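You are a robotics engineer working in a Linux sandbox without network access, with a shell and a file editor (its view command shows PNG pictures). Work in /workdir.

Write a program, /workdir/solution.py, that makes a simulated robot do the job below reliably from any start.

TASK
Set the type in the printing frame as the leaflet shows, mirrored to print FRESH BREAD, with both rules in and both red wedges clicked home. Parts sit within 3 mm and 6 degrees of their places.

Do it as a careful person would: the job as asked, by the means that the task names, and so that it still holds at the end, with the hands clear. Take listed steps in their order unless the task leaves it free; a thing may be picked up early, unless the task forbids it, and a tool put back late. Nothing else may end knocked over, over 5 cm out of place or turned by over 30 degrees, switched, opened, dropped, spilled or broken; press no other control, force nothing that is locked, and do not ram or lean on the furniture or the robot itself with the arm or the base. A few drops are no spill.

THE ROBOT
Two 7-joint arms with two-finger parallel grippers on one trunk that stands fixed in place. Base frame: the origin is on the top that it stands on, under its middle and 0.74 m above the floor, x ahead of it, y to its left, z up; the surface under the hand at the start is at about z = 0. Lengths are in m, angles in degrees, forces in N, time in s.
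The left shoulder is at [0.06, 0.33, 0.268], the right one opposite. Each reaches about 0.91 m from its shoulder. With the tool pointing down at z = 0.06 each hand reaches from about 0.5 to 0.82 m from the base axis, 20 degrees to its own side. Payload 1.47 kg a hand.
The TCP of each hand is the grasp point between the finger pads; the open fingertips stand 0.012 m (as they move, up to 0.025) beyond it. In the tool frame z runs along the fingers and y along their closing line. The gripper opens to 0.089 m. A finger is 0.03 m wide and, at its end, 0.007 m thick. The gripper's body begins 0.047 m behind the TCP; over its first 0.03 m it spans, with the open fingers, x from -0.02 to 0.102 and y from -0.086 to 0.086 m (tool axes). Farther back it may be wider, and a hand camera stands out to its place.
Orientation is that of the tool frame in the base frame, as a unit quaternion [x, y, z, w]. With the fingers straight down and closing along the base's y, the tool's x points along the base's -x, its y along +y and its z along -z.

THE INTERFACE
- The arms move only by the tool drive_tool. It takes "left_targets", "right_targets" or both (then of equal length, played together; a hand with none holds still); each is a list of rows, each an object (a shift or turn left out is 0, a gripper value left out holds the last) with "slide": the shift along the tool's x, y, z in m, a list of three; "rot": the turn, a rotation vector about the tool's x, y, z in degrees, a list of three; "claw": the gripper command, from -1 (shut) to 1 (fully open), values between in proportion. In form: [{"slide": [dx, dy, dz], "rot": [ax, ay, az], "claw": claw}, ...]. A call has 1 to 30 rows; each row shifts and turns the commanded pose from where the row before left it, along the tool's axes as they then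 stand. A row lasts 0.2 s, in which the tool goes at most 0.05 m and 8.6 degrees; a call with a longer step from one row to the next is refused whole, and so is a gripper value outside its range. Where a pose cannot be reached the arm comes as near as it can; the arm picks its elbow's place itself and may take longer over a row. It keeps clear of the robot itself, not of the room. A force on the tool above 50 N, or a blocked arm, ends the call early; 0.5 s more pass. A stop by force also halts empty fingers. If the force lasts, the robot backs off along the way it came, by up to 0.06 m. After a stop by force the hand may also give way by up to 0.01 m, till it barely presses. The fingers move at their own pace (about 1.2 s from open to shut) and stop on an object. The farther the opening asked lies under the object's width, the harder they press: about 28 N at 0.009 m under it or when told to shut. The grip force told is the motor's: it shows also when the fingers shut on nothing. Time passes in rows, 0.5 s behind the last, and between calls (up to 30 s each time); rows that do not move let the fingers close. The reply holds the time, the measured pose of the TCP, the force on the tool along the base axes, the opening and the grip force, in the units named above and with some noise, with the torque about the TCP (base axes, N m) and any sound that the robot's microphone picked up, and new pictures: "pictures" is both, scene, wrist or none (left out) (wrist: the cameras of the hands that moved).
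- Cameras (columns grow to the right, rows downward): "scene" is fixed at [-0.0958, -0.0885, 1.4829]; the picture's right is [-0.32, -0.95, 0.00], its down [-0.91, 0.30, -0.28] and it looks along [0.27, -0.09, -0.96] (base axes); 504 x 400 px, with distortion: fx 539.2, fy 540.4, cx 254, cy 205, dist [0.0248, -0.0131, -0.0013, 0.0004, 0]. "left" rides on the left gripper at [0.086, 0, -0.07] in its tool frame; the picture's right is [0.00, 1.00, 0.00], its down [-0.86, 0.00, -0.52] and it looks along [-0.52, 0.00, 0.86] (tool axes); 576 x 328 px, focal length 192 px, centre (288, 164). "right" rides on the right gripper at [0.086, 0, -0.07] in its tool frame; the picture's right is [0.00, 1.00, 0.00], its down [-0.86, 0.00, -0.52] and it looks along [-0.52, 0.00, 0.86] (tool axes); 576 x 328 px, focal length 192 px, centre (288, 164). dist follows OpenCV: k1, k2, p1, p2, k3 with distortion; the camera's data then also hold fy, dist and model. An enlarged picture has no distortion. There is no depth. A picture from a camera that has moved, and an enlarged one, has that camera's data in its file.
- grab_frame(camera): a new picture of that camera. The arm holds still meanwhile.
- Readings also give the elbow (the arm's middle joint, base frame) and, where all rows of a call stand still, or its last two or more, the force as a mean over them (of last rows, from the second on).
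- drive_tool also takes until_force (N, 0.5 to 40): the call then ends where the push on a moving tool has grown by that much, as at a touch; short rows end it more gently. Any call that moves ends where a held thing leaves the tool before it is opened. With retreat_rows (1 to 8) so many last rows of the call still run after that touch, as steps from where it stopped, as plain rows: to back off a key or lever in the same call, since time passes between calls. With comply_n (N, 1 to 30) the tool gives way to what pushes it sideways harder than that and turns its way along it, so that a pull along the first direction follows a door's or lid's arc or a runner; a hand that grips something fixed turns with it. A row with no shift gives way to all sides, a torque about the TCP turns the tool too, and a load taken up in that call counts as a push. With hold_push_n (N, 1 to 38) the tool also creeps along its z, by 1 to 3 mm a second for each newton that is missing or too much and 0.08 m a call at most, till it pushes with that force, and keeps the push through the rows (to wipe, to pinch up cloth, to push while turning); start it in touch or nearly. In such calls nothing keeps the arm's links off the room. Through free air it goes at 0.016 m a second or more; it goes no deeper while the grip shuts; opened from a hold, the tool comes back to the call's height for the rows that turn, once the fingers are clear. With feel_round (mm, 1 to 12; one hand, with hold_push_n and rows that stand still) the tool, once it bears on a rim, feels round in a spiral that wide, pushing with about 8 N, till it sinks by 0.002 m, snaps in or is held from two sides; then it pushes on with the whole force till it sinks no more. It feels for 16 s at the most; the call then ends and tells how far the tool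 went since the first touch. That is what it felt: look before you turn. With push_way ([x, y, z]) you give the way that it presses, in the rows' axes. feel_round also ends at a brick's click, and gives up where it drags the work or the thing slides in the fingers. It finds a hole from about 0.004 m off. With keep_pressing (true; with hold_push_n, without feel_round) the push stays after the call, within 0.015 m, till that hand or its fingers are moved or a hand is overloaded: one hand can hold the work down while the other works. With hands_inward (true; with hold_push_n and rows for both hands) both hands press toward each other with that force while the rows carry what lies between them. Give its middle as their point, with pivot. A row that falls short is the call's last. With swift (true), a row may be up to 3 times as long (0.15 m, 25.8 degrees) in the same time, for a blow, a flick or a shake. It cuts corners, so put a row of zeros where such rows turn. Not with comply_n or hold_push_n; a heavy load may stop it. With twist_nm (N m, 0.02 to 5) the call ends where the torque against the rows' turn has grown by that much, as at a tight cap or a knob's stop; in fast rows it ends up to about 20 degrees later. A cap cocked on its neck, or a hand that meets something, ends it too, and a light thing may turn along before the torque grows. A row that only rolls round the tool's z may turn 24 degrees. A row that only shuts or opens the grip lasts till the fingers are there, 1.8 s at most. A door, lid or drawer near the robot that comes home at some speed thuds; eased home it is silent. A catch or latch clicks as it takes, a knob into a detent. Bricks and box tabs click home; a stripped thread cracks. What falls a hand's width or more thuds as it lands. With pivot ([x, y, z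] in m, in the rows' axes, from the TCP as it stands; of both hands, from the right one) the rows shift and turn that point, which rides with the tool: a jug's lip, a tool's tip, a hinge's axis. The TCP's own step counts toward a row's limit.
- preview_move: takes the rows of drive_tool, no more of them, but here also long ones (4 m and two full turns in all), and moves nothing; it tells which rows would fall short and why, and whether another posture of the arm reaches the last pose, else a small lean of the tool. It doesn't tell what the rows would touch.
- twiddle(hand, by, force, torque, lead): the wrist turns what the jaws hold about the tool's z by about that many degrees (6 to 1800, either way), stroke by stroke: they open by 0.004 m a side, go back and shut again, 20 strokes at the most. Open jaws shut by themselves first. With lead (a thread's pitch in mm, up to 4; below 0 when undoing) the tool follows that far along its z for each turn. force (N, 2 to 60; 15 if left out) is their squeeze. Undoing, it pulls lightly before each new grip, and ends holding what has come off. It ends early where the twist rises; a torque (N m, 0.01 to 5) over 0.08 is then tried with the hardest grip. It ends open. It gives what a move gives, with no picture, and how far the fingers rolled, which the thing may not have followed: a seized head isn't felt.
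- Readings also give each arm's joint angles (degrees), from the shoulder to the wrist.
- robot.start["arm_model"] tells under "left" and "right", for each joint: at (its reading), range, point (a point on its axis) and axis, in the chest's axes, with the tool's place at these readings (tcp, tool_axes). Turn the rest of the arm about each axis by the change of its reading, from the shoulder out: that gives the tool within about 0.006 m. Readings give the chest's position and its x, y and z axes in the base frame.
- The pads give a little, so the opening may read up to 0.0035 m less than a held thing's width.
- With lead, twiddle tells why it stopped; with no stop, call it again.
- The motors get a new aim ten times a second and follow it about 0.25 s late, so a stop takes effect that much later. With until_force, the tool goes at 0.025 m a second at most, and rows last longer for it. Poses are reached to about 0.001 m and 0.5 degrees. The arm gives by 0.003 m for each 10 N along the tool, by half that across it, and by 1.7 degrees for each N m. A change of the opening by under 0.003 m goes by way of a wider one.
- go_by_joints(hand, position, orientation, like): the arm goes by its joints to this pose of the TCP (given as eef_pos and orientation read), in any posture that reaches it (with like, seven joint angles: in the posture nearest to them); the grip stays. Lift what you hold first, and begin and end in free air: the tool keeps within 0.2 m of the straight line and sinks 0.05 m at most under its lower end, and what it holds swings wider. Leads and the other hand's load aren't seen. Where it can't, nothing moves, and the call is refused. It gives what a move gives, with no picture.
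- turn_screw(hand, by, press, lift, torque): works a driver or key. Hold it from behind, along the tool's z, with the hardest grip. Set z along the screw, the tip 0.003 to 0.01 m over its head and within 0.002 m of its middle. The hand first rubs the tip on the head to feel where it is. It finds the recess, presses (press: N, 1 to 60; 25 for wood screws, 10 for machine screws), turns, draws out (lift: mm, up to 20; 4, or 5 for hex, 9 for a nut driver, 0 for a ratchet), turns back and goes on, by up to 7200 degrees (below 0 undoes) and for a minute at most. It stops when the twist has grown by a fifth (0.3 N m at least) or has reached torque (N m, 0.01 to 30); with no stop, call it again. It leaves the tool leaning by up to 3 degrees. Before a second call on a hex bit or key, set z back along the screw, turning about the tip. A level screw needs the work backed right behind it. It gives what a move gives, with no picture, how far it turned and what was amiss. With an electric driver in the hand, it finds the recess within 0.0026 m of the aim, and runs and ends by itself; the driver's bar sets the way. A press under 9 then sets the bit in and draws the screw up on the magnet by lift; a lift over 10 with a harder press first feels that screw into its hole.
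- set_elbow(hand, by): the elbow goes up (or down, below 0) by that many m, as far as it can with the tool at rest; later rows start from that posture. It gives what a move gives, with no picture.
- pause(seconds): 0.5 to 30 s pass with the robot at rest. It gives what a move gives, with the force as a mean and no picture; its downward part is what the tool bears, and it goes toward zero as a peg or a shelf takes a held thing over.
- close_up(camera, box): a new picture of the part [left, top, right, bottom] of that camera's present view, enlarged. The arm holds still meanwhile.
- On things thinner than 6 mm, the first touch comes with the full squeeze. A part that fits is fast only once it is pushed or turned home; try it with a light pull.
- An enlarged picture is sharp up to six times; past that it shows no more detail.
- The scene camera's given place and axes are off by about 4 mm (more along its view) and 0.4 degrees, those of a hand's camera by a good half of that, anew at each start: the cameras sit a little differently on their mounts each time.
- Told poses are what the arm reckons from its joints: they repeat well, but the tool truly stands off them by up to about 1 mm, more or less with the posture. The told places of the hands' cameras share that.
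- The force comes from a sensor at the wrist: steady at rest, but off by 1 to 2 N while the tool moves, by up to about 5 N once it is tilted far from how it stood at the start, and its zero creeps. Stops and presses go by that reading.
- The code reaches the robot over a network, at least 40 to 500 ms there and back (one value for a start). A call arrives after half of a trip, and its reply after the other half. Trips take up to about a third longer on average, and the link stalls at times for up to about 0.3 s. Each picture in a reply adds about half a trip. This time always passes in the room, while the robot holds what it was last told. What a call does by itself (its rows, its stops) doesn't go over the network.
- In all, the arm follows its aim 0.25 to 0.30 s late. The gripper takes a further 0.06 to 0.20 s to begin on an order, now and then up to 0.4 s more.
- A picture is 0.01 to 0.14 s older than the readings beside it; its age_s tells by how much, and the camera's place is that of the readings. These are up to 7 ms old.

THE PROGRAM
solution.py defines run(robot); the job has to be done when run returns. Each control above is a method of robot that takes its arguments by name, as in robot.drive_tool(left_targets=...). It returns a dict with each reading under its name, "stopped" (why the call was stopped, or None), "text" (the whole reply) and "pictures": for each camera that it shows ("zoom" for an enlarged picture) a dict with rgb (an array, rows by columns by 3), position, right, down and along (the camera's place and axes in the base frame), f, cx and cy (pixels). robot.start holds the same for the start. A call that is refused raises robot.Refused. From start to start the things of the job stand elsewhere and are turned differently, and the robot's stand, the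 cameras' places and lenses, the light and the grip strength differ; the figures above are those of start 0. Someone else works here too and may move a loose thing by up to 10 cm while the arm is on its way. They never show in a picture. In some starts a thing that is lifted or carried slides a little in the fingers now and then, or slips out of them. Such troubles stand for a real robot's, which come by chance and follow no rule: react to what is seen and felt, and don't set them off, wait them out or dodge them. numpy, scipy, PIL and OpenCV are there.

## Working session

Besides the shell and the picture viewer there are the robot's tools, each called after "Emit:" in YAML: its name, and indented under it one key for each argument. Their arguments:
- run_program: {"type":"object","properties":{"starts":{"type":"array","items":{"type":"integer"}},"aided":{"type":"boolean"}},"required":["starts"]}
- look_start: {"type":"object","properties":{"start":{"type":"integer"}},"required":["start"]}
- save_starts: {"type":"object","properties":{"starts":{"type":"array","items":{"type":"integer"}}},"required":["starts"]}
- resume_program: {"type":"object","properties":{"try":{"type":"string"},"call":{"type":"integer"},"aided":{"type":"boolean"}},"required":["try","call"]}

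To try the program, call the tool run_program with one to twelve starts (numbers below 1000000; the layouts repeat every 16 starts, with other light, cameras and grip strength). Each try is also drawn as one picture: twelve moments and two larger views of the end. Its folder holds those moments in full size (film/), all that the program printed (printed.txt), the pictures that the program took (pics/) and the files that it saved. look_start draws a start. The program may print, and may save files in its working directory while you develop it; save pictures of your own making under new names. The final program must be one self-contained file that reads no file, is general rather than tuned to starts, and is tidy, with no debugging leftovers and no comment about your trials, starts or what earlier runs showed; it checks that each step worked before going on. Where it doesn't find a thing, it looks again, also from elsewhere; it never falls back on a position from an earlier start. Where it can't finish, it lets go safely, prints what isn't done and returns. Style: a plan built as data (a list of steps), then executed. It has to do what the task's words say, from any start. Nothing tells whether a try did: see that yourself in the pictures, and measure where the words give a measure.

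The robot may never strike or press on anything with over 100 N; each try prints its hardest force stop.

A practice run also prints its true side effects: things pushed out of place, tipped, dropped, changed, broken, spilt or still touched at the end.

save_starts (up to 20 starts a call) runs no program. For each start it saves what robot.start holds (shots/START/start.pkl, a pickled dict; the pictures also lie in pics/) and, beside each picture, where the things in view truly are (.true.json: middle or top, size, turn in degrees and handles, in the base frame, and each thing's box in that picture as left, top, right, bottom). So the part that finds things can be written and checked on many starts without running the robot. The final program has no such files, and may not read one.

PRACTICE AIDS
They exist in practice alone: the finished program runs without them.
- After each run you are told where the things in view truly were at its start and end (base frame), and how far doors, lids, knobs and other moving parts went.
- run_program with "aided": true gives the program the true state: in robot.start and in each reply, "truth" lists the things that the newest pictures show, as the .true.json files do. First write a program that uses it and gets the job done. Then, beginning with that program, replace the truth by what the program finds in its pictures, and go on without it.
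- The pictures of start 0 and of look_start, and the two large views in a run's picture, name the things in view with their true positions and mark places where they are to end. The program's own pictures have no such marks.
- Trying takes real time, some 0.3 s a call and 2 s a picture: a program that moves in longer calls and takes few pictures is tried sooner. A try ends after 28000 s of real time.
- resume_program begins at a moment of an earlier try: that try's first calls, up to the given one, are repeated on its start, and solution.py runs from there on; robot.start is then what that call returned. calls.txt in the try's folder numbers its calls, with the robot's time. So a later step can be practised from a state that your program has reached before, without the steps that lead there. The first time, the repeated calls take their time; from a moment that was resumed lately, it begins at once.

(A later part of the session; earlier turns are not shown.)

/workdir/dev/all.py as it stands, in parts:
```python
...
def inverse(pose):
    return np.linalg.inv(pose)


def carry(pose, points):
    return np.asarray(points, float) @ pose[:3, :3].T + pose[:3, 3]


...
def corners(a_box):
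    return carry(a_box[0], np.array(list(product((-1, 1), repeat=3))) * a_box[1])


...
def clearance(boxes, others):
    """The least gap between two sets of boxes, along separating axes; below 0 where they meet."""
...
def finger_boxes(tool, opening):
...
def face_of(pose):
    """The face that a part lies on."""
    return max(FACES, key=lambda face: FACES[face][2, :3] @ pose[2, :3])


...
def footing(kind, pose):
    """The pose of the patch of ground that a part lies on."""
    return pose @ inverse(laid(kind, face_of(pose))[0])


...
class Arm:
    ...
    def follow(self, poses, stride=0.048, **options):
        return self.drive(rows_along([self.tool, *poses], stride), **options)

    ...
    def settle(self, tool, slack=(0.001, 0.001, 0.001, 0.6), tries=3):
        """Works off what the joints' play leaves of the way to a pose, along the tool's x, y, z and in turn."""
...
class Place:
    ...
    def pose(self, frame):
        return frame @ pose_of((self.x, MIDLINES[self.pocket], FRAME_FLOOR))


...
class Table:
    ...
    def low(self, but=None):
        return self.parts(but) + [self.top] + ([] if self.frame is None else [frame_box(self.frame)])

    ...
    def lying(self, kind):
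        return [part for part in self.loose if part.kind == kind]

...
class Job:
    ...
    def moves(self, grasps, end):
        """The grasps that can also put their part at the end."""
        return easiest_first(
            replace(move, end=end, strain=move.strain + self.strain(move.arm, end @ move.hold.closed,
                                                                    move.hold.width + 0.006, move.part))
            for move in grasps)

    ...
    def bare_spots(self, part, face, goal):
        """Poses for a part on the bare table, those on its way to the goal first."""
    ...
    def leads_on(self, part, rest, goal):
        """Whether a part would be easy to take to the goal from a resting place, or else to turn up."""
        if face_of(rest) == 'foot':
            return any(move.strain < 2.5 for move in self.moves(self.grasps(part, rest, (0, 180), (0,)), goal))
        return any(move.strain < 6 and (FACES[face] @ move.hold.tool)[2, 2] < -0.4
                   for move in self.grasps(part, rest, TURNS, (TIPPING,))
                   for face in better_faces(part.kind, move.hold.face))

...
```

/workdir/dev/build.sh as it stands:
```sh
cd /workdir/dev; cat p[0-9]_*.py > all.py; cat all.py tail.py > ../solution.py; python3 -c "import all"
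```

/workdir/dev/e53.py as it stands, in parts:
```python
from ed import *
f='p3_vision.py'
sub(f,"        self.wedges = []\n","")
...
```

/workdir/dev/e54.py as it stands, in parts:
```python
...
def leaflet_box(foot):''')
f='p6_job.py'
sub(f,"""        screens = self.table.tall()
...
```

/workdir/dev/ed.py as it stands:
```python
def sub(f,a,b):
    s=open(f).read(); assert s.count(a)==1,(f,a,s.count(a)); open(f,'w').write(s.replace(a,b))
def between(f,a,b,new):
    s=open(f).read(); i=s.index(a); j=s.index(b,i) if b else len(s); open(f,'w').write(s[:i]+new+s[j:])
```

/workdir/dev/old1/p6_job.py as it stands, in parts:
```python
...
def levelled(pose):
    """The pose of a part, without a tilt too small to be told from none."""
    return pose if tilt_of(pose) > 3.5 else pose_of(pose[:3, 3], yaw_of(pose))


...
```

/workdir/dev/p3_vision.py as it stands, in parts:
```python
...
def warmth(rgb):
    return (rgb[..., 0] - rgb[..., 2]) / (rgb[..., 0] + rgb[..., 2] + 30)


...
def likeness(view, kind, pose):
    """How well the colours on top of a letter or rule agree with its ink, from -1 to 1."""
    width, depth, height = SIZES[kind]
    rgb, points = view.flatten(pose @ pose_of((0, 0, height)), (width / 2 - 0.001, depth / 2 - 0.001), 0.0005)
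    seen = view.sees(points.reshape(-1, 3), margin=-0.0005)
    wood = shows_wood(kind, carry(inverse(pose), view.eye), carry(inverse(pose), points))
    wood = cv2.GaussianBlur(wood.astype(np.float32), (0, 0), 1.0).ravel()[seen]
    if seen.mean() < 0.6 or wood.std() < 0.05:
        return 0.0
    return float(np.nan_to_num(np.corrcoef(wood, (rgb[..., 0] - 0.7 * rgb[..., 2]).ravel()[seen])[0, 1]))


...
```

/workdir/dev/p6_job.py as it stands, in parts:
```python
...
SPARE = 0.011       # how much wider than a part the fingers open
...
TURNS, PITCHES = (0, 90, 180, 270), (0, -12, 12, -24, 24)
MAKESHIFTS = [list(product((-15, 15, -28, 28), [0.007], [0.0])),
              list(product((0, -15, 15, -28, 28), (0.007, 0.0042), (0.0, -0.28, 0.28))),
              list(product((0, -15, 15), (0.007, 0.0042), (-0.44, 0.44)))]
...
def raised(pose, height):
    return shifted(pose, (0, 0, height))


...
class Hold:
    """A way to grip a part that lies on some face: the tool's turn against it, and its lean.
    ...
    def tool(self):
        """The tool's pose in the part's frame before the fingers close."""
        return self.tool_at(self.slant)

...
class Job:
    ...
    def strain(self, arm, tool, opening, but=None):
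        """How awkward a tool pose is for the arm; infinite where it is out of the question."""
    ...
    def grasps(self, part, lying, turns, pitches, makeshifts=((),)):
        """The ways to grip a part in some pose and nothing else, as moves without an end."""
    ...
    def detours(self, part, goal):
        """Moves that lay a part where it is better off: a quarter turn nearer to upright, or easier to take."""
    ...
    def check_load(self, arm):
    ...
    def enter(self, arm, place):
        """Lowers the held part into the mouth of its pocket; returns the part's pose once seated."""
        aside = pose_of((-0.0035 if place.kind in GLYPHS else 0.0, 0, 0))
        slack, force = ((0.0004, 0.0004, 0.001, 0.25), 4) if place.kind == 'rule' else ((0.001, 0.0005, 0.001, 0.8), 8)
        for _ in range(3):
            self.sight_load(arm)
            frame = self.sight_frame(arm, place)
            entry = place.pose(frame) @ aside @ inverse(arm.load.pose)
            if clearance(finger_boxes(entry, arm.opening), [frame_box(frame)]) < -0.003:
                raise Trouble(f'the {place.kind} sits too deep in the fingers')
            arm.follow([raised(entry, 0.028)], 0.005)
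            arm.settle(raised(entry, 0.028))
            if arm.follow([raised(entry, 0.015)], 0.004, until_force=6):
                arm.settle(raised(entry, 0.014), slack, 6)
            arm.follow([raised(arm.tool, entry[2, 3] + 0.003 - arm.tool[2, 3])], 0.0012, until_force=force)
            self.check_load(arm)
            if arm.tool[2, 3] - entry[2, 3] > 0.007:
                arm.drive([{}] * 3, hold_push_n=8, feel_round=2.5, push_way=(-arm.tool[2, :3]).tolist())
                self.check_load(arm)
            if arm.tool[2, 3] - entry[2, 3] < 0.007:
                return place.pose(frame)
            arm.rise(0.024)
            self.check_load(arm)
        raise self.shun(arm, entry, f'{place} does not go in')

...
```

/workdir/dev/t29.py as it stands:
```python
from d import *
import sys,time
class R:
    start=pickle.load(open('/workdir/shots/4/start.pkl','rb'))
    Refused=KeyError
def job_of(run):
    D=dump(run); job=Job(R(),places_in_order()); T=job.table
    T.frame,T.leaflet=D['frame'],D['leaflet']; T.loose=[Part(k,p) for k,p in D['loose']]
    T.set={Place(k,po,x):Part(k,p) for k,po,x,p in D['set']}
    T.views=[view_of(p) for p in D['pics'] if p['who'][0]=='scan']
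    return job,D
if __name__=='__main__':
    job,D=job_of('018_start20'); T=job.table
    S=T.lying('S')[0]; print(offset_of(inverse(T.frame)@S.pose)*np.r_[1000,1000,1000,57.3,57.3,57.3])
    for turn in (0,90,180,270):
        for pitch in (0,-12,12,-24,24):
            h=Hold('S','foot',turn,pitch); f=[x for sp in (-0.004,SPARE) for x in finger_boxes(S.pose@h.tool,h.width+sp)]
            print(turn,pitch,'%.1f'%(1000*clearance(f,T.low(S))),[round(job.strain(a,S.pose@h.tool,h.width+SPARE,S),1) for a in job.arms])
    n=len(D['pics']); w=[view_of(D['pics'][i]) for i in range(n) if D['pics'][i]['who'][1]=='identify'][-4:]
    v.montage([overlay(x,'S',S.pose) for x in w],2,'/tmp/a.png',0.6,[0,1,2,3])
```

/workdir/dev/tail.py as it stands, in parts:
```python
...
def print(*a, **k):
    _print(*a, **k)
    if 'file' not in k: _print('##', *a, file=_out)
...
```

```bash
cd /workdir/dev; python3 - <<'E'
from ed import *
sub('p3_vision.py', """    if seen.mean() < 0.6 or wood.std() < 0.05:
        return 0.0
""", """    if seen.mean() < 0.6 or wood.std() < 0.05 or np.polyfit(wood, warmth(rgb).ravel()[seen], 1)[0] < 0.05:
        return 0.0      # too little of it shows, or what is dark is a shadow and not blue
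""")
sub('p6_job.py', """                arm.settle(raised(entry, 0.014), slack, 6)
            arm.follow([raised(arm.tool, entry[2, 3] + 0.003 - arm.tool[2, 3])], 0.0012, until_force=force)
""", """                arm.settle(raised(entry, 0.014), slack, 6)
            self.check_load(arm)
            arm.follow([raised(arm.tool, entry[2, 3] + 0.003 - arm.tool[2, 3])], 0.0012, until_force=force)
""")
E
sh build.sh; cat > t60.py <<'E'
from t29 import *
job,D=job_of('029_start162'); T=job.table
part=T.lying('rule')[0]; print(footing('rule',part.pose)[:3,3]*1000, carry(inverse(T.frame),corners(part.box)).round(3)*1000)
place=job.places[-1]
for ms in MAKESHIFTS:
    g=job.grasps(part,part.pose,TURNS,PITCHES,ms); print(len(g),[ (m.hold,round(m.strain,1)) for m in g[:3]])
for sl in (-.44,.44):
    h=Hold('rule',face_of(part.pose),0,0,0,.007,sl); pose=levelled('rule',part.pose)
    f=[finger for spare in (-0.004, SPARE) for finger in finger_boxes(pose @ h.tool, h.width + spare)]
    print(sl,(pose@h.tool)[:3,3]*1000,[round(1000*clearance(f,[b]),1) for b in T.low(part)],[job.strain(a,pose@h.tool,h.width+SPARE,part) for a in job.arms])
t=time.time()
for m in islice(job.detours(part,place.pose(T.frame)),3): print(m.strain,m.arm.side,m.hold,m.end[:3,3])
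print(time.time()-t)
E
python3 t60.py
```

```text
[ 202.86 -139.39   -0.27] [[  20. -125.   -0.]
 [  21. -103.   -1.]
 [  20. -125.   12.]
 [  21. -102.   11.]
 [-140. -114.    0.]
 [-139.  -91.   -0.]
 [-140. -113.   12.]
 [-139.  -91.   12.]]
0 []
0 []
80 [(Hold(kind='rule', face='near end', turn=180, pitch=0, slant=0, depth=0.007, slide=0.44), 0.0), (Hold(kind='rule', face='near end', turn=180, pitch=0, slant=0, depth=0.0042, slide=0.44), 0.0), (Hold(kind='rule', face='far end', turn=0, pitch=0, slant=0, depth=0.007, slide=0.44), 0.0)]
-0.44 [207.82 -69.08  29.71] [161.3, 129.4, 100.4, 69.8, 68.3, 161.6, 129.8, 100.8, 67.2, 35.4, 56.6, 20.3, 111.7, 5.7, 4.5] [0.44518034396965667, 1.0608947637456079]
0.44 [ 197.91 -209.7    29.71] [66.6, 64.4, 61.8, 62.6, 62.4, 29.1, 26.0, 24.1, 23.7, 35.3, 65.1, 65.9, 116.8, 5.7, -3.9] [inf, inf]
1.8478178977966309
```

```bash
cd /workdir/dev; cat >> t60.py <<'E'
goal=place.pose(T.frame)
print(len(T.views))
spots=list(islice(job.bare_spots(part,face_of(part.pose),goal),600)); print(len(spots),[s[:2,3].round(2) for s in spots[:10]])
g=job.grasps(part,part.pose,TURNS,PITCHES,MAKESHIFTS[2])[:40]
for s in spots[:20]:
    m=job.moves(g,s); print(s[:2,3].round(2),len(m),job.leads_on(part,s,goal))
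E
python3 t60.py | tail -n 23
```

```text
[ 202.86 -139.39   -0.27] [[  20. -125.   -0.]
 [  21. -103.   -1.]
 [  20. -125.   12.]
 [  21. -102.   11.]
 [-140. -114.    0.]
 [-139.  -91.   -0.]
 [-140. -113.   12.]
 [-139.  -91.   12.]]
0 []
0 []
80 [(Hold(kind='rule', face='near end', turn=180, pitch=0, slant=0, depth=0.007, slide=0.44), 0.0), (Hold(kind='rule', face='near end', turn=180, pitch=0, slant=0, depth=0.0042, slide=0.44), 0.0), (Hold(kind='rule', face='far end', turn=0, pitch=0, slant=0, depth=0.007, slide=0.44), 0.0)]
-0.44 [207.82 -69.08  29.71] [161.3, 129.4, 100.4, 69.8, 68.3, 161.6, 129.8, 100.8, 67.2, 35.4, 56.6, 20.3, 111.7, 5.7, 4.5] [0.44518034396965667, 1.0608947637456079]
0.44 [ 197.91 -209.7    29.71] [66.6, 64.4, 61.8, 62.6, 62.4, 29.1, 26.0, 24.1, 23.7, 35.3, 65.1, 65.9, 116.8, 5.7, -3.9] [inf, inf]
1.909663200378418
0
0 []
```

```bash
cd /workdir/dev; sed -i "s/if p\['who'\]\[0\]=='scan'/if 'scan' in p['who']/" t29.py; python3 t60.py | tail -n 27 | head -9 | cut -c1-200
```

```text
0.44 [ 197.91 -209.7    29.71] [66.6, 64.4, 61.8, 62.6, 62.4, 29.1, 26.0, 24.1, 23.7, 35.3, 65.1, 65.9, 116.8, 5.7, -3.9] [inf, inf]
0.10816770300643633 right Hold(kind='rule', face='near end', turn=180, pitch=0, slant=0, depth=0.007, slide=0.44) [ 0.32 -0.02  0.01]
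0.10816770300643633 right Hold(kind='rule', face='near end', turn=180, pitch=0, slant=0, depth=0.0042, slide=0.44) [ 0.32 -0.02  0.01]
1.2260780254061814 left Hold(kind='rule', face='near end', turn=0, pitch=0, slant=0, depth=0.007, slide=-0.44) [ 0.32 -0.02  0.01]
2.463188648223877
34
20 [array([ 0.32, -0.02]), array([ 0.32, -0.04]), array([ 0.35, -0.35]), array([ 0.35, -0.37]), array([ 0.43, -0.09]), array([ 0.45, -0.09]), array([ 0.43, -0.06]), array([ 0.45, -0.06]), array([ 0.43
[ 0.32 -0.02] 20 True
[ 0.32 -0.04] 20 True
```

Emit:
run_program:
  starts: [212,213,214,215,216,217,218,219,220,221,222,223]

```text
start 212: the program ran to its end; ended at 860 s after 688 calls; force stops 0; side effects: none; picture: runs/031_start212/film.png
truly, at the start (base frame, m): letter f block middle [0.307, -0.39, 0.016], turned 120.0 degrees; letter r block middle [0.381, -0.402, 0.016], turned 153.0 degrees; letter e block middle [0.125, -0.193, 0.012], turned -3.0 degrees; letter s block middle [0.154, 0.071, 0.012], turned 35.0 degrees; letter h block middle [0.351, -0.162, 0.012], turned -19.0 degrees; letter b block middle [0.331, -0.505, 0.012], turned 150.0 degrees; letter r block middle [0.422, -0.32, 0.016], turned 114.0 degrees; letter e block middle [0.305, 0.351, 0.016], turned 107.0 degrees; letter a block middle [0.37, 0.343, 0.016], turned -173.0 degrees; letter d block middle [0.482, 0.075, 0.012], turned -161.0 degrees; line rule middle [0.46, -0.066, 0.012], turned -73.0 degrees; line rule middle [0.11, -0.088, 0.012], turned -21.0 degrees; locking wedge middle [0.519, -0.261, 0.011], turned -168.0 degrees; locking wedge middle [0.134, 0.131, 0.011], turned -171.0 degrees; leaflet middle [0.64, -0.007, 0.133], turned -87.0 degrees; type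 tray middle [0.355, -0.325, 0.006], turned -90.0 degrees
truly, at the end (base frame, m): letter f block middle [0.337, -0.069, 0.02], turned -90.0 degrees; letter r block middle [0.283, -0.04, 0.02], turned -90.0 degrees; letter e block middle [0.283, -0.009, 0.02], turned -90.0 degrees; letter s block middle [0.338, 0.02, 0.02], turned -90.0 degrees; letter h block middle [0.337, 0.05, 0.02], turned -90.0 degrees; letter b block middle [0.283, -0.071, 0.02], turned -90.0 degrees; letter r block middle [0.337, -0.04, 0.02], turned -90.0 degrees; letter e block middle [0.337, -0.009, 0.02], turned -90.0 degrees; letter a block middle [0.283, 0.022, 0.02], turned -89.0 degrees; letter d block middle [0.283, 0.055, 0.02], turned -89.0 degrees; line rule middle [0.38, -0.006, 0.02], turned -90.0 degrees; line rule middle [0.24, -0.005, 0.02], turned 90.0 degrees; locking wedge middle [0.283, 0.081, 0.019], turned 90.0 degrees; locking wedge middle [0.337, 0.076, 0.019], turned -90.0 degrees; letter o block middle [0.179, 0.392, 0.016], turned -85.0 degrees; type tray middle [0.264, 0.328, 0.006], turned -85.0 degrees
Trouble with the E in the near row: the right hand falls short of the E.
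Trouble with the A in the near row: the A sits too deep in the fingers.
FRESH BREAD is set and locked.

start 213: the program ran to its end; ended at 791 s after 551 calls; force stops 0; side effects: none; picture: runs/031_start213/film.png
truly, at the start (base frame, m): letter f block middle [0.106, -0.122, 0.012], turned 137.0 degrees; letter e block middle [0.418, -0.113, 0.012], turned -41.0 degrees; letter s block middle [0.456, 0.19, 0.012], turned -4.0 degrees; letter h block middle [0.341, -0.372, 0.016], turned -140.0 degrees; letter b block middle [0.239, -0.368, 0.016], turned 32.0 degrees; letter r block middle [0.225, -0.456, 0.016], turned 125.0 degrees; letter e block middle [0.242, 0.245, 0.016], turned -107.0 degrees; letter a block middle [0.077, 0.121, 0.012], turned -111.0 degrees; letter d block middle [0.431, -0.016, 0.012], turned 17.0 degrees; line rule middle [0.204, 0.114, 0.012], turned -11.0 degrees; line rule middle [0.294, -0.213, 0.012], turned 3.0 degrees; locking wedge middle [0.259, -0.306, 0.015], turned 119.0 degrees; locking wedge middle [0.014, 0.209, 0.011], turned -152.0 degrees; leaflet middle [0.6, -0.126, 0.133], turned -93.0 degrees; type tray middle [0.313, -0.362, 0.006], turned -88.0 degrees; letter p block middle [0.311, -0.29, 0.016], turned -172.0 degrees
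truly, at the end (base frame, m): letter f block middle [0.287, -0.119, 0.02], turned -90.0 degrees; letter r block middle [0.232, -0.09, 0.02], turned -90.0 degrees; letter e block middle [0.286, -0.059, 0.02], turned -90.0 degrees; letter s block middle [0.288, -0.03, 0.02], turned -90.0 degrees; letter h block middle [0.287, 0.001, 0.02], turned -90.0 degrees; letter b block middle [0.233, -0.121, 0.02], turned -90.0 degrees; letter r block middle [0.288, -0.09, 0.02], turned -90.0 degrees; letter e block middle [0.232, -0.06, 0.02], turned -90.0 degrees; letter a block middle [0.233, -0.028, 0.02], turned -90.0 degrees; letter d block middle [0.233, 0.004, 0.02], turned -90.0 degrees; line rule middle [0.189, -0.056, 0.02], turned -90.0 degrees; line rule middle [0.33, -0.056, 0.02], turned 90.0 degrees; locking wedge middle [0.287, 0.026, 0.019], turned 90.0 degrees; locking wedge middle [0.233, 0.03, 0.019], turned 90.0 degrees; letter o block middle [0.243, 0.377, 0.016], turned -94.0 degrees; type tray middle [0.313, -0.362, 0.006], turned -88.0 degrees
Trouble with the H in the far row: the H lies otherwise than it did.
Trouble with the wedge in the far row: the right hand falls short of the wedge.
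FRESH BREAD is set and locked.

start 214: the program ran to its end; ended at 769 s after 499 calls; force stops 0; side effects: none; picture: runs/031_start214/film.png
truly, at the start (base frame, m): letter f block middle [0.223, -0.198, 0.012], turned 35.0 degrees; letter r block middle [0.314, -0.56, 0.012], turned 38.0 degrees; letter e block middle [0.522, -0.384, 0.015], turned -103.0 degrees; letter s block middle [0.535, 0.253, 0.012], turned -42.0 degrees; letter b block middle [0.499, -0.172, 0.012], turned 72.0 degrees; letter r block middle [0.299, -0.434, 0.016], turned 128.0 degrees; letter e block middle [0.399, 0.302, 0.016], turned 164.0 degrees; letter a block middle [0.326, 0.398, 0.016], turned 43.0 degrees; letter d block middle [0.22, 0.257, 0.016], turned -34.0 degrees; line rule middle [0.439, 0.121, 0.012], turned -174.0 degrees; line rule middle [0.117, -0.043, 0.012], turned 125.0 degrees; locking wedge middle [0.449, -0.42, 0.015], turned 76.0 degrees; locking wedge middle [0.427, 0.045, 0.011], turned -180.0 degrees; leaflet middle [0.665, -0.039, 0.133], turned -89.0 degrees; type tray middle [0.355, -0.375, 0.006], turned -90.0 degrees; letter p block middle [0.355, -0.303, 0.016], turned -173.0 degrees
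truly, at the end (base frame, m): letter f block middle [0.336, -0.119, 0.02], turned -90.0 degrees; letter r block middle [0.283, -0.09, 0.02], turned -90.0 degrees; letter e block middle [0.283, -0.06, 0.02], turned -90.0 degrees; letter s block middle [0.337, -0.029, 0.02], turned -90.0 degrees; letter h block middle [0.338, 0.001, 0.02], turned -90.0 degrees; letter b block middle [0.283, -0.121, 0.02], turned -90.0 degrees; letter r block middle [0.336, -0.09, 0.02], turned -90.0 degrees; letter e block middle [0.336, -0.059, 0.02], turned -90.0 degrees; letter a block middle [0.283, -0.028, 0.02], turned -91.0 degrees; letter d block middle [0.283, 0.004, 0.02], turned -90.0 degrees; line rule middle [0.38, -0.056, 0.02], turned 90.0 degrees; line rule middle [0.24, -0.057, 0.02], turned -90.0 degrees; locking wedge middle [0.283, 0.031, 0.019], turned 90.0 degrees; locking wedge middle [0.337, 0.026, 0.019], turned 90.0 degrees; letter o block middle [0.216, 0.368, 0.016], turned -78.0 degrees; type tray middle [0.355, -0.375, 0.006], turned -90.0 degrees
FRESH BREAD is set and locked.

start 215: the program ran to its end; ended at 733 s after 666 calls; force stops 0; side effects: none; picture: runs/031_start215/film.png
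truly, at the start (base frame, m): letter f block middle [0.42, -0.403, 0.016], turned -3.0 degrees; letter r block middle [0.324, -0.301, 0.016], turned -66.0 degrees; letter s block middle [0.448, 0.142, 0.012], turned -51.0 degrees; letter h block middle [0.455, -0.09, 0.012], turned 9.0 degrees; letter b block middle [0.262, -0.309, 0.016], turned 15.0 degrees; letter r block middle [0.111, -0.054, 0.012], turned -63.0 degrees; letter e block middle [0.405, 0.413, 0.016], turned 47.0 degrees; line rule middle [0.227, 0.159, 0.012], turned 3.0 degrees; line rule middle [0.323, -0.167, 0.012], turned -175.0 degrees; locking wedge middle [0.431, -0.492, 0.011], turned -24.0 degrees; locking wedge middle [0.489, -0.007, 0.011], turned 154.0 degrees; leaflet middle [0.663, -0.02, 0.133], turned -91.0 degrees; letter k block middle [0.38, 0.296, 0.016], turned -83.0 degrees; letter p block middle [0.362, -0.246, 0.016], turned -173.0 degrees
truly, at the end (base frame, m): letter f block middle [0.336, -0.069, 0.02], turned -90.0 degrees; letter r block middle [0.337, -0.04, 0.02], turned -90.0 degrees; letter e block middle [0.283, -0.01, 0.02], turned -90.0 degrees; letter s block middle [0.337, 0.02, 0.02], turned -90.0 degrees; letter h block middle [0.338, 0.05, 0.02], turned -90.0 degrees; letter b block middle [0.283, -0.071, 0.02], turned -90.0 degrees; letter r block middle [0.283, -0.04, 0.02], turned -90.0 degrees; letter e block middle [0.337, -0.009, 0.02], turned -90.0 degrees; letter a block middle [0.283, 0.021, 0.02], turned -90.0 degrees; letter d block middle [0.282, 0.054, 0.02], turned -90.0 degrees; line rule middle [0.24, -0.006, 0.02], turned -90.0 degrees; line rule middle [0.379, -0.006, 0.02], turned -90.0 degrees; locking wedge middle [0.337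, 0.076, 0.019], turned 90.0 degrees; locking wedge middle [0.283, 0.08, 0.019], turned 90.0 degrees; letter o block middle [0.29, 0.433, 0.016], turned -85.0 degrees; type tray middle [0.374, 0.367, 0.006], turned -85.0 degrees
Trouble with the H in the far row: the H is no longer where it was.
Trouble with the B in the near row: the right hand falls short of the B.
Trouble with the D in the near row: the left hand falls short of the D.
Trouble with the D in the near row: the D slipped out of the fingers.
FRESH BREAD is set and locked.

start 216: the program ran to its end; ended at 594 s after 517 calls; force stops 0; side effects: none; picture: runs/031_start216/film.png
truly, at the start (base frame, m): letter f block middle [0.409, -0.292, 0.016], turned -177.0 degrees; letter r block middle [0.378, -0.502, 0.012], turned -10.0 degrees; letter s block middle [0.462, 0.024, 0.012], turned -98.0 degrees; letter h block middle [0.237, -0.331, 0.016], turned -92.0 degrees; letter b block middle [0.471, -0.081, 0.012], turned -40.0 degrees; letter r block middle [0.427, -0.392, 0.016], turned 130.0 degrees; letter e block middle [0.205, 0.496, 0.012], turned -115.0 degrees; letter a block middle [0.392, 0.157, 0.012], turned -30.0 degrees; letter d block middle [0.443, 0.395, 0.016], turned 161.0 degrees; line rule middle [0.322, -0.159, 0.012], turned 0.0 degrees; locking wedge middle [0.311, -0.4, 0.015], turned 14.0 degrees; locking wedge middle [0.472, 0.157, 0.011], turned -116.0 degrees; type tray middle [0.332, -0.314, 0.006], turned -93.0 degrees; letter p block middle [0.336, -0.242, 0.016], turned -176.0 degrees; printed proof pad middle [0.64, -0.42, 0.003], turned -95.0 degrees; leaflet middle [0.639, -0.041, 0.133], turned -94.0 degrees
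truly, at the end (base frame, m): letter f block middle [0.336, -0.069, 0.02], turned -90.0 degrees; letter r block middle [0.283, -0.04, 0.02], turned -90.0 degrees; letter e block middle [0.283, -0.009, 0.02], turned -90.0 degrees; letter s block middle [0.337, 0.02, 0.02], turned -90.0 degrees; letter h block middle [0.336, 0.05, 0.02], turned -90.0 degrees; letter b block middle [0.283, -0.071, 0.02], turned -90.0 degrees; letter r block middle [0.337, -0.039, 0.02], turned -90.0 degrees; letter e block middle [0.337, -0.009, 0.02], turned -90.0 degrees; letter a block middle [0.283, 0.022, 0.02], turned -90.0 degrees; letter d block middle [0.283, 0.054, 0.02], turned -90.0 degrees; line rule middle [0.24, -0.007, 0.02], turned -90.0 degrees; line rule middle [0.38, -0.007, 0.02], turned 90.0 degrees; locking wedge middle [0.337, 0.076, 0.019], turned 90.0 degrees; locking wedge middle [0.283, 0.081, 0.019], turned 90.0 degrees; letter o block middle [0.277, 0.397, 0.016], turned -90.0 degrees; type tray middle [0.355, 0.325, 0.006], turned -90.0 degrees
FRESH BREAD is set and locked.

start 217: the program ran to its end; ended at 823 s after 585 calls; force stops 0; side effects: none; picture: runs/031_start217/film.png
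truly, at the start (base frame, m): letter f block middle [0.293, -0.389, 0.016], turned -111.0 degrees; letter r block middle [0.474, -0.338, 0.012], turned 100.0 degrees; letter e block middle [0.154, -0.218, 0.012], turned 157.0 degrees; letter s block middle [0.402, 0.303, 0.016], turned -144.0 degrees; letter h block middle [0.375, -0.398, 0.016], turned -115.0 degrees; letter b block middle [0.376, -0.286, 0.016], turned -5.0 degrees; letter r block middle [0.229, -0.387, 0.016], turned -6.0 degrees; letter e block middle [0.329, 0.44, 0.012], turned -180.0 degrees; letter a block middle [0.088, 0.047, 0.012], turned 82.0 degrees; letter d block middle [0.241, 0.465, 0.012], turned -54.0 degrees; line rule middle [0.327, 0.09, 0.012], turned -19.0 degrees; line rule middle [0.431, -0.14, 0.012], turned 71.0 degrees; locking wedge middle [0.331, -0.545, 0.011], turned 175.0 degrees; locking wedge middle [0.451, -0.006, 0.011], turned 23.0 degrees; letter p block middle [0.305, -0.303, 0.016], turned -173.0 degrees; type tray middle [0.305, -0.375, 0.006], turned -90.0 degrees
truly, at the end (base frame, m): letter f block middle [0.287, -0.119, 0.02], turned -90.0 degrees; letter r block middle [0.233, -0.09, 0.02], turned -90.0 degrees; letter e block middle [0.233, -0.06, 0.02], turned -90.0 degrees; letter s block middle [0.286, -0.03, 0.02], turned -90.0 degrees; letter h block middle [0.288, 0.001, 0.02], turned -90.0 degrees; letter b block middle [0.233, -0.121, 0.02], turned -90.0 degrees; letter r block middle [0.287, -0.09, 0.02], turned -90.0 degrees; letter e block middle [0.287, -0.059, 0.02], turned -90.0 degrees; letter a block middle [0.233, -0.029, 0.02], turned -90.0 degrees; letter d block middle [0.232, 0.004, 0.02], turned -90.0 degrees; line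 rule middle [0.33, -0.055, 0.02], turned -90.0 degrees; line rule middle [0.19, -0.056, 0.02], turned 90.0 degrees; locking wedge middle [0.287, 0.026, 0.019], turned -90.0 degrees; locking wedge middle [0.233, 0.03, 0.019], turned 90.0 degrees; type tray middle [0.305, -0.375, 0.006], turned -90.0 degrees; letter o block middle [0.227, 0.347, 0.016], turned -90.0 degrees
Trouble with the R in the near row: the R lies otherwise than it did.
FRESH BREAD is set and locked.

start 218: the program ran to its end; ended at 683 s after 534 calls; force stops 0; side effects: none; picture: runs/031_start218/film.png
truly, at the start (base frame, m): letter f block middle [0.521, 0.026, 0.012], turned 112.0 degrees; letter r block middle [0.424, -0.158, 0.016], turned 16.0 degrees; letter e block middle [0.456, -0.039, 0.012], turned -73.0 degrees; letter s block middle [0.478, 0.091, 0.012], turned -59.0 degrees; letter h block middle [0.103, -0.154, 0.012], turned 138.0 degrees; letter b block middle [0.425, -0.428, 0.012], turned 68.0 degrees; letter r block middle [0.299, -0.401, 0.012], turned -53.0 degrees; letter e block middle [0.455, 0.527, 0.016], turned 108.0 degrees; letter a block middle [0.468, 0.199, 0.012], turned 128.0 degrees; letter d block middle [0.176, 0.301, 0.012], turned 23.0 degrees; line rule middle [0.336, 0.284, 0.012], turned -11.0 degrees; line rule middle [0.293, -0.069, 0.012], turned 9.0 degrees; locking wedge middle [0.272, -0.176, 0.015], turned 58.0 degrees; locking wedge middle [0.272, 0.429, 0.015], turned -160.0 degrees; letter p block middle [0.355, -0.153, 0.016], turned -173.0 degrees; type tray middle [0.355, -0.225, 0.006], turned -90.0 degrees
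truly, at the end (base frame, m): letter f block middle [0.336, 0.031, 0.02], turned -90.0 degrees; letter r block middle [0.337, 0.06, 0.02], turned -90.0 degrees; letter e block middle [0.337, 0.091, 0.02], turned -90.0 degrees; letter s block middle [0.336, 0.12, 0.02], turned -90.0 degrees; letter h block middle [0.337, 0.151, 0.02], turned -90.0 degrees; letter b block middle [0.283, 0.029, 0.02], turned -90.0 degrees; letter r block middle [0.283, 0.06, 0.02], turned -90.0 degrees; letter e block middle [0.284, 0.091, 0.02], turned -90.0 degrees; letter a block middle [0.283, 0.122, 0.02], turned -90.0 degrees; letter d block middle [0.283, 0.154, 0.02], turned -90.0 degrees; line rule middle [0.38, 0.094, 0.02], turned -90.0 degrees; line rule middle [0.24, 0.095, 0.02], turned 90.0 degrees; locking wedge middle [0.337, 0.176, 0.019], turned 90.0 degrees; locking wedge middle [0.283, 0.181, 0.019], turned 90.0 degrees; letter o block middle [0.286, 0.525, 0.016], turned -83.0 degrees; type tray middle [0.372, 0.463, 0.006], turned -83.0 degrees
FRESH BREAD is set and locked.

start 219: the program ran to its end; ended at 852 s after 533 calls; force stops 0; side effects: none; picture: runs/031_start219/film.png
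truly, at the start (base frame, m): letter f block middle [0.307, -0.738, 0.012], turned -39.0 degrees; letter r block middle [0.534, -0.452, 0.012], turned -135.0 degrees; letter e block middle [0.436, -0.462, 0.012], turned -46.0 degrees; letter s block middle [0.445, 0.169, 0.016], turned -170.0 degrees; letter h block middle [0.112, -0.192, 0.012], turned 41.0 degrees; letter b block middle [0.218, -0.639, 0.016], turned -35.0 degrees; letter r block middle [0.162, -0.496, 0.016], turned -100.0 degrees; letter e block middle [0.294, 0.079, 0.016], turned 14.0 degrees; letter a block middle [0.133, -0.11, 0.012], turned -80.0 degrees; letter d block middle [0.413, 0.108, 0.016], turned 21.0 degrees; line rule middle [0.344, -0.055, 0.012], turned 1.0 degrees; line rule middle [0.341, -0.363, 0.012], turned -6.0 degrees; locking wedge middle [0.279, -0.505, 0.015], turned -173.0 degrees; locking wedge middle [0.392, 0.293, 0.015], turned 69.0 degrees; letter k block middle [0.353, 0.106, 0.016], turned -70.0 degrees; leaflet middle [0.629, -0.176, 0.133], turned -94.0 degrees
truly, at the end (base frame, m): letter f block middle [0.337, -0.269, 0.02], turned -90.0 degrees; letter r block middle [0.283, -0.24, 0.02], turned -90.0 degrees; letter e block middle [0.338, -0.209, 0.02], turned -90.0 degrees; letter s block middle [0.337, -0.18, 0.02], turned -90.0 degrees; letter h block middle [0.337, -0.15, 0.02], turned -90.0 degrees; letter b block middle [0.284, -0.271, 0.02], turned -90.0 degrees; letter r block middle [0.336, -0.24, 0.02], turned -90.0 degrees; letter e block middle [0.283, -0.21, 0.02], turned -90.0 degrees; letter a block middle [0.284, -0.179, 0.02], turned -90.0 degrees; letter d block middle [0.283, -0.147, 0.02], turned -90.0 degrees; line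 rule middle [0.24, -0.206, 0.02], turned 90.0 degrees; line rule middle [0.38, -0.205, 0.02], turned 90.0 degrees; locking wedge middle [0.337, -0.124, 0.019], turned -90.0 degrees; locking wedge middle [0.283, -0.12, 0.019], turned -90.0 degrees; type tray middle [0.226, -0.548, 0.006], turned -97.0 degrees
Trouble with the D in the near row: the D is no longer where it was.
FRESH BREAD is set and locked.

start 220: the program ran to its end; ended at 733 s after 571 calls; force stops 0; side effects: none; picture: runs/031_start220/film.png
truly, at the start (base frame, m): letter f block middle [0.451, -0.003, 0.012], turned -53.0 degrees; letter r block middle [0.163, -0.038, 0.012], turned -117.0 degrees; letter e block middle [0.489, -0.152, 0.012], turned 21.0 degrees; letter s block middle [0.158, 0.242, 0.012], turned -74.0 degrees; letter b block middle [0.358, -0.516, 0.012], turned -119.0 degrees; letter r block middle [0.296, -0.227, 0.016], turned -56.0 degrees; letter e block middle [0.24, 0.37, 0.012], turned -147.0 degrees; letter a block middle [0.464, 0.277, 0.016], turned 169.0 degrees; letter d block middle [0.449, 0.129, 0.012], turned -66.0 degrees; line rule middle [0.307, 0.145, 0.012], turned 5.0 degrees; line rule middle [0.372, -0.148, 0.012], turned 12.0 degrees; locking wedge middle [0.372, -0.346, 0.015], turned 81.0 degrees; locking wedge middle [0.137, 0.156, 0.011], turned -86.0 degrees; letter p block middle [0.376, -0.245, 0.016], turned -174.0 degrees; type tray middle [0.376, -0.317, 0.006], turned -90.0 degrees; letter k block middle [0.387, 0.268, 0.016], turned -93.0 degrees
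truly, at the end (base frame, m): letter f block middle [0.336, -0.069, 0.02], turned -90.0 degrees; letter r block middle [0.283, -0.04, 0.02], turned -90.0 degrees; letter e block middle [0.337, -0.009, 0.02], turned -89.0 degrees; letter s block middle [0.337, 0.02, 0.02], turned -89.0 degrees; letter h block middle [0.338, 0.05, 0.02], turned -90.0 degrees; letter b block middle [0.283, -0.071, 0.02], turned -90.0 degrees; letter r block middle [0.337, -0.039, 0.02], turned -90.0 degrees; letter e block middle [0.283, -0.01, 0.02], turned -90.0 degrees; letter a block middle [0.283, 0.021, 0.02], turned -90.0 degrees; letter d block middle [0.284, 0.053, 0.02], turned -90.0 degrees; line rule middle [0.24, -0.006, 0.02], turned -90.0 degrees; line rule middle [0.38, -0.006, 0.02], turned 90.0 degrees; locking wedge middle [0.337, 0.076, 0.019], turned 90.0 degrees; locking wedge middle [0.283, 0.081, 0.019], turned 90.0 degrees; letter o block middle [0.323, 0.418, 0.016], turned -95.0 degrees; type tray middle [0.394, 0.34, 0.006], turned -95.0 degrees
Trouble with the E in the far row: the E is no longer where it was.
Trouble with the wedge in the near row: the wedge does not sit in the fingers as it should.
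FRESH BREAD is set and locked.

start 221: the program ran to its end; ended at 673 s after 542 calls; force stops 0; side effects: none; picture: runs/031_start221/film.png
truly, at the start (base frame, m): letter f block middle [0.51, -0.353, 0.012], turned -55.0 degrees; letter r block middle [0.114, -0.482, 0.012], turned 87.0 degrees; letter e block middle [0.436, -0.081, 0.012], turned 154.0 degrees; letter s block middle [0.6, 0.204, 0.012], turned 177.0 degrees; letter h block middle [0.29, -0.34, 0.016], turned 55.0 degrees; letter b block middle [0.384, -0.421, 0.016], turned 97.0 degrees; letter r block middle [0.201, -0.376, 0.012], turned -91.0 degrees; letter e block middle [0.11, 0.149, 0.012], turned -120.0 degrees; letter a block middle [0.458, 0.309, 0.016], turned 170.0 degrees; letter d block middle [0.457, 0.202, 0.016], turned 79.0 degrees; line rule middle [0.46, 0.025, 0.012], turned -26.0 degrees; line rule middle [0.406, -0.262, 0.012], turned 163.0 degrees; locking wedge middle [0.14, -0.236, 0.011], turned -101.0 degrees; locking wedge middle [0.179, -0.07, 0.011], turned 170.0 degrees; letter p block middle [0.355, -0.353, 0.016], turned -173.0 degrees; letter k block middle [0.355, 0.153, 0.016], turned -88.0 degrees
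truly, at the end (base frame, m): letter f block middle [0.337, -0.169, 0.02], turned -90.0 degrees; letter r block middle [0.337, -0.139, 0.02], turned -90.0 degrees; letter e block middle [0.337, -0.109, 0.02], turned -90.0 degrees; letter s block middle [0.337, -0.079, 0.02], turned -90.0 degrees; letter h block middle [0.337, -0.049, 0.02], turned -90.0 degrees; letter b block middle [0.283, -0.171, 0.02], turned -90.0 degrees; letter r block middle [0.284, -0.14, 0.02], turned -90.0 degrees; letter e block middle [0.283, -0.11, 0.02], turned -90.0 degrees; letter a block middle [0.283, -0.079, 0.02], turned -90.0 degrees; letter d block middle [0.283, -0.046, 0.02], turned -90.0 degrees; line rule middle [0.24, -0.106, 0.02], turned -90.0 degrees; line rule middle [0.38, -0.106, 0.02], turned -90.0 degrees; locking wedge middle [0.283, -0.019, 0.019], turned -91.0 degrees; locking wedge middle [0.337, -0.024, 0.019], turned -90.0 degrees; type tray middle [0.355, -0.425, 0.006], turned -90.0 degrees; letter p block middle [0.355, -0.353, 0.016], turned -173.0 degrees
FRESH BREAD is set and locked.

start 222: the program ran to its end; ended at 670 s after 531 calls; force stops 0; side effects: none; picture: runs/031_start222/film.png
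truly, at the start (base frame, m): letter f block middle [0.463, -0.139, 0.012], turned 151.0 degrees; letter r block middle [0.224, -0.623, 0.012], turned -96.0 degrees; letter e block middle [0.165, -0.097, 0.012], turned -108.0 degrees; letter s block middle [0.471, 0.285, 0.016], turned 63.0 degrees; letter h block middle [0.405, -0.439, 0.016], turned -159.0 degrees; letter b block middle [0.521, -0.317, 0.012], turned -88.0 degrees; letter r block middle [0.304, -0.506, 0.016], turned -81.0 degrees; letter e block middle [0.504, 0.015, 0.012], turned 96.0 degrees; letter a block middle [0.298, 0.272, 0.016], turned 125.0 degrees; letter d block middle [0.386, 0.313, 0.016], turned -178.0 degrees; line rule middle [0.422, -0.006, 0.012], turned 112.0 degrees; line rule middle [0.461, -0.257, 0.012], turned -169.0 degrees; locking wedge middle [0.25, -0.511, 0.015], turned -44.0 degrees; locking wedge middle [0.141, 0.172, 0.011], turned 38.0 degrees; letter p block middle [0.355, -0.353, 0.016], turned -173.0 degrees; type tray middle [0.355, -0.425, 0.006], turned -90.0 degrees
truly, at the end (base frame, m): letter f block middle [0.336, -0.169, 0.02], turned -90.0 degrees; letter r block middle [0.337, -0.14, 0.02], turned -90.0 degrees; letter e block middle [0.337, -0.109, 0.02], turned -90.0 degrees; letter s block middle [0.337, -0.08, 0.02], turned -90.0 degrees; letter h block middle [0.337, -0.05, 0.02], turned -90.0 degrees; letter b block middle [0.283, -0.171, 0.02], turned -90.0 degrees; letter r block middle [0.283, -0.14, 0.02], turned -90.0 degrees; letter e block middle [0.283, -0.11, 0.02], turned -90.0 degrees; letter a block middle [0.283, -0.079, 0.02], turned -90.0 degrees; letter d block middle [0.283, -0.046, 0.02], turned -90.0 degrees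; line rule middle [0.24, -0.107, 0.02], turned 90.0 degrees; line rule middle [0.38, -0.106, 0.02], turned -90.0 degrees; locking wedge middle [0.337, -0.024, 0.019], turned 90.0 degrees; locking wedge middle [0.283, -0.019, 0.019], turned 90.0 degrees; type tray middle [0.355, -0.425, 0.006], turned -90.0 degrees; letter o block middle [0.318, 0.35, 0.016], turned -101.0 degrees
FRESH BREAD is set and locked.

start 223: the program ran to its end; ended at 880 s after 550 calls; force stops 0; side effects: none; picture: runs/031_start223/film.png
truly, at the start (base frame, m): letter f block middle [0.081, -0.541, 0.012], turned 84.0 degrees; letter r block middle [0.405, -0.244, 0.012], turned 103.0 degrees; letter e block middle [0.312, -0.608, 0.012], turned -73.0 degrees; letter s block middle [0.415, -0.014, 0.012], turned -87.0 degrees; letter h block middle [0.006, -0.435, 0.012], turned 50.0 degrees; letter b block middle [0.202, -0.619, 0.012], turned 28.0 degrees; letter r block middle [0.425, -0.339, 0.015], turned 86.0 degrees; letter e block middle [0.338, 0.301, 0.016], turned -139.0 degrees; letter a block middle [0.217, 0.413, 0.012], turned 103.0 degrees; letter d block middle [0.038, 0.093, 0.012], turned 107.0 degrees; line rule middle [0.044, -0.16, 0.012], turned -74.0 degrees; line rule middle [0.379, -0.124, 0.012], turned -56.0 degrees; locking wedge middle [0.308, -0.508, 0.015], turned 81.0 degrees; locking wedge middle [0.417, 0.211, 0.011], turned -173.0 degrees; leaflet middle [0.561, -0.097, 0.133], turned -91.0 degrees; letter k block middle [0.255, 0.153, 0.016], turned -88.0 degrees
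truly, at the end (base frame, m): letter f block middle [0.236, -0.169, 0.02], turned -90.0 degrees; letter r block middle [0.236, -0.14, 0.02], turned -90.0 degrees; letter e block middle [0.183, -0.11, 0.02], turned -90.0 degrees; letter s block middle [0.237, -0.08, 0.02], turned -90.0 degrees; letter h block middle [0.237, -0.05, 0.02], turned -90.0 degrees; letter b block middle [0.182, -0.171, 0.02], turned -90.0 degrees; letter r block middle [0.183, -0.14, 0.02], turned -90.0 degrees; letter e block middle [0.237, -0.109, 0.02], turned -90.0 degrees; letter a block middle [0.184, -0.079, 0.02], turned -90.0 degrees; letter d block middle [0.184, -0.047, 0.02], turned -90.0 degrees; line rule middle [0.139, -0.106, 0.02], turned -90.0 degrees; line rule middle [0.28, -0.105, 0.02], turned -90.0 degrees; locking wedge middle [0.183, -0.02, 0.019], turned -90.0 degrees; locking wedge middle [0.237, -0.024, 0.019], turned 90.0 degrees; type tray middle [0.255, -0.425, 0.006], turned -90.0 degrees; letter p block middle [0.255, -0.353, 0.016], turned -173.0 degrees
Trouble with the H in the far row: the right hand falls short of the H.
Trouble with the rule in the near slot: the rule is no longer where it was.
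FRESH BREAD is set and locked.
```

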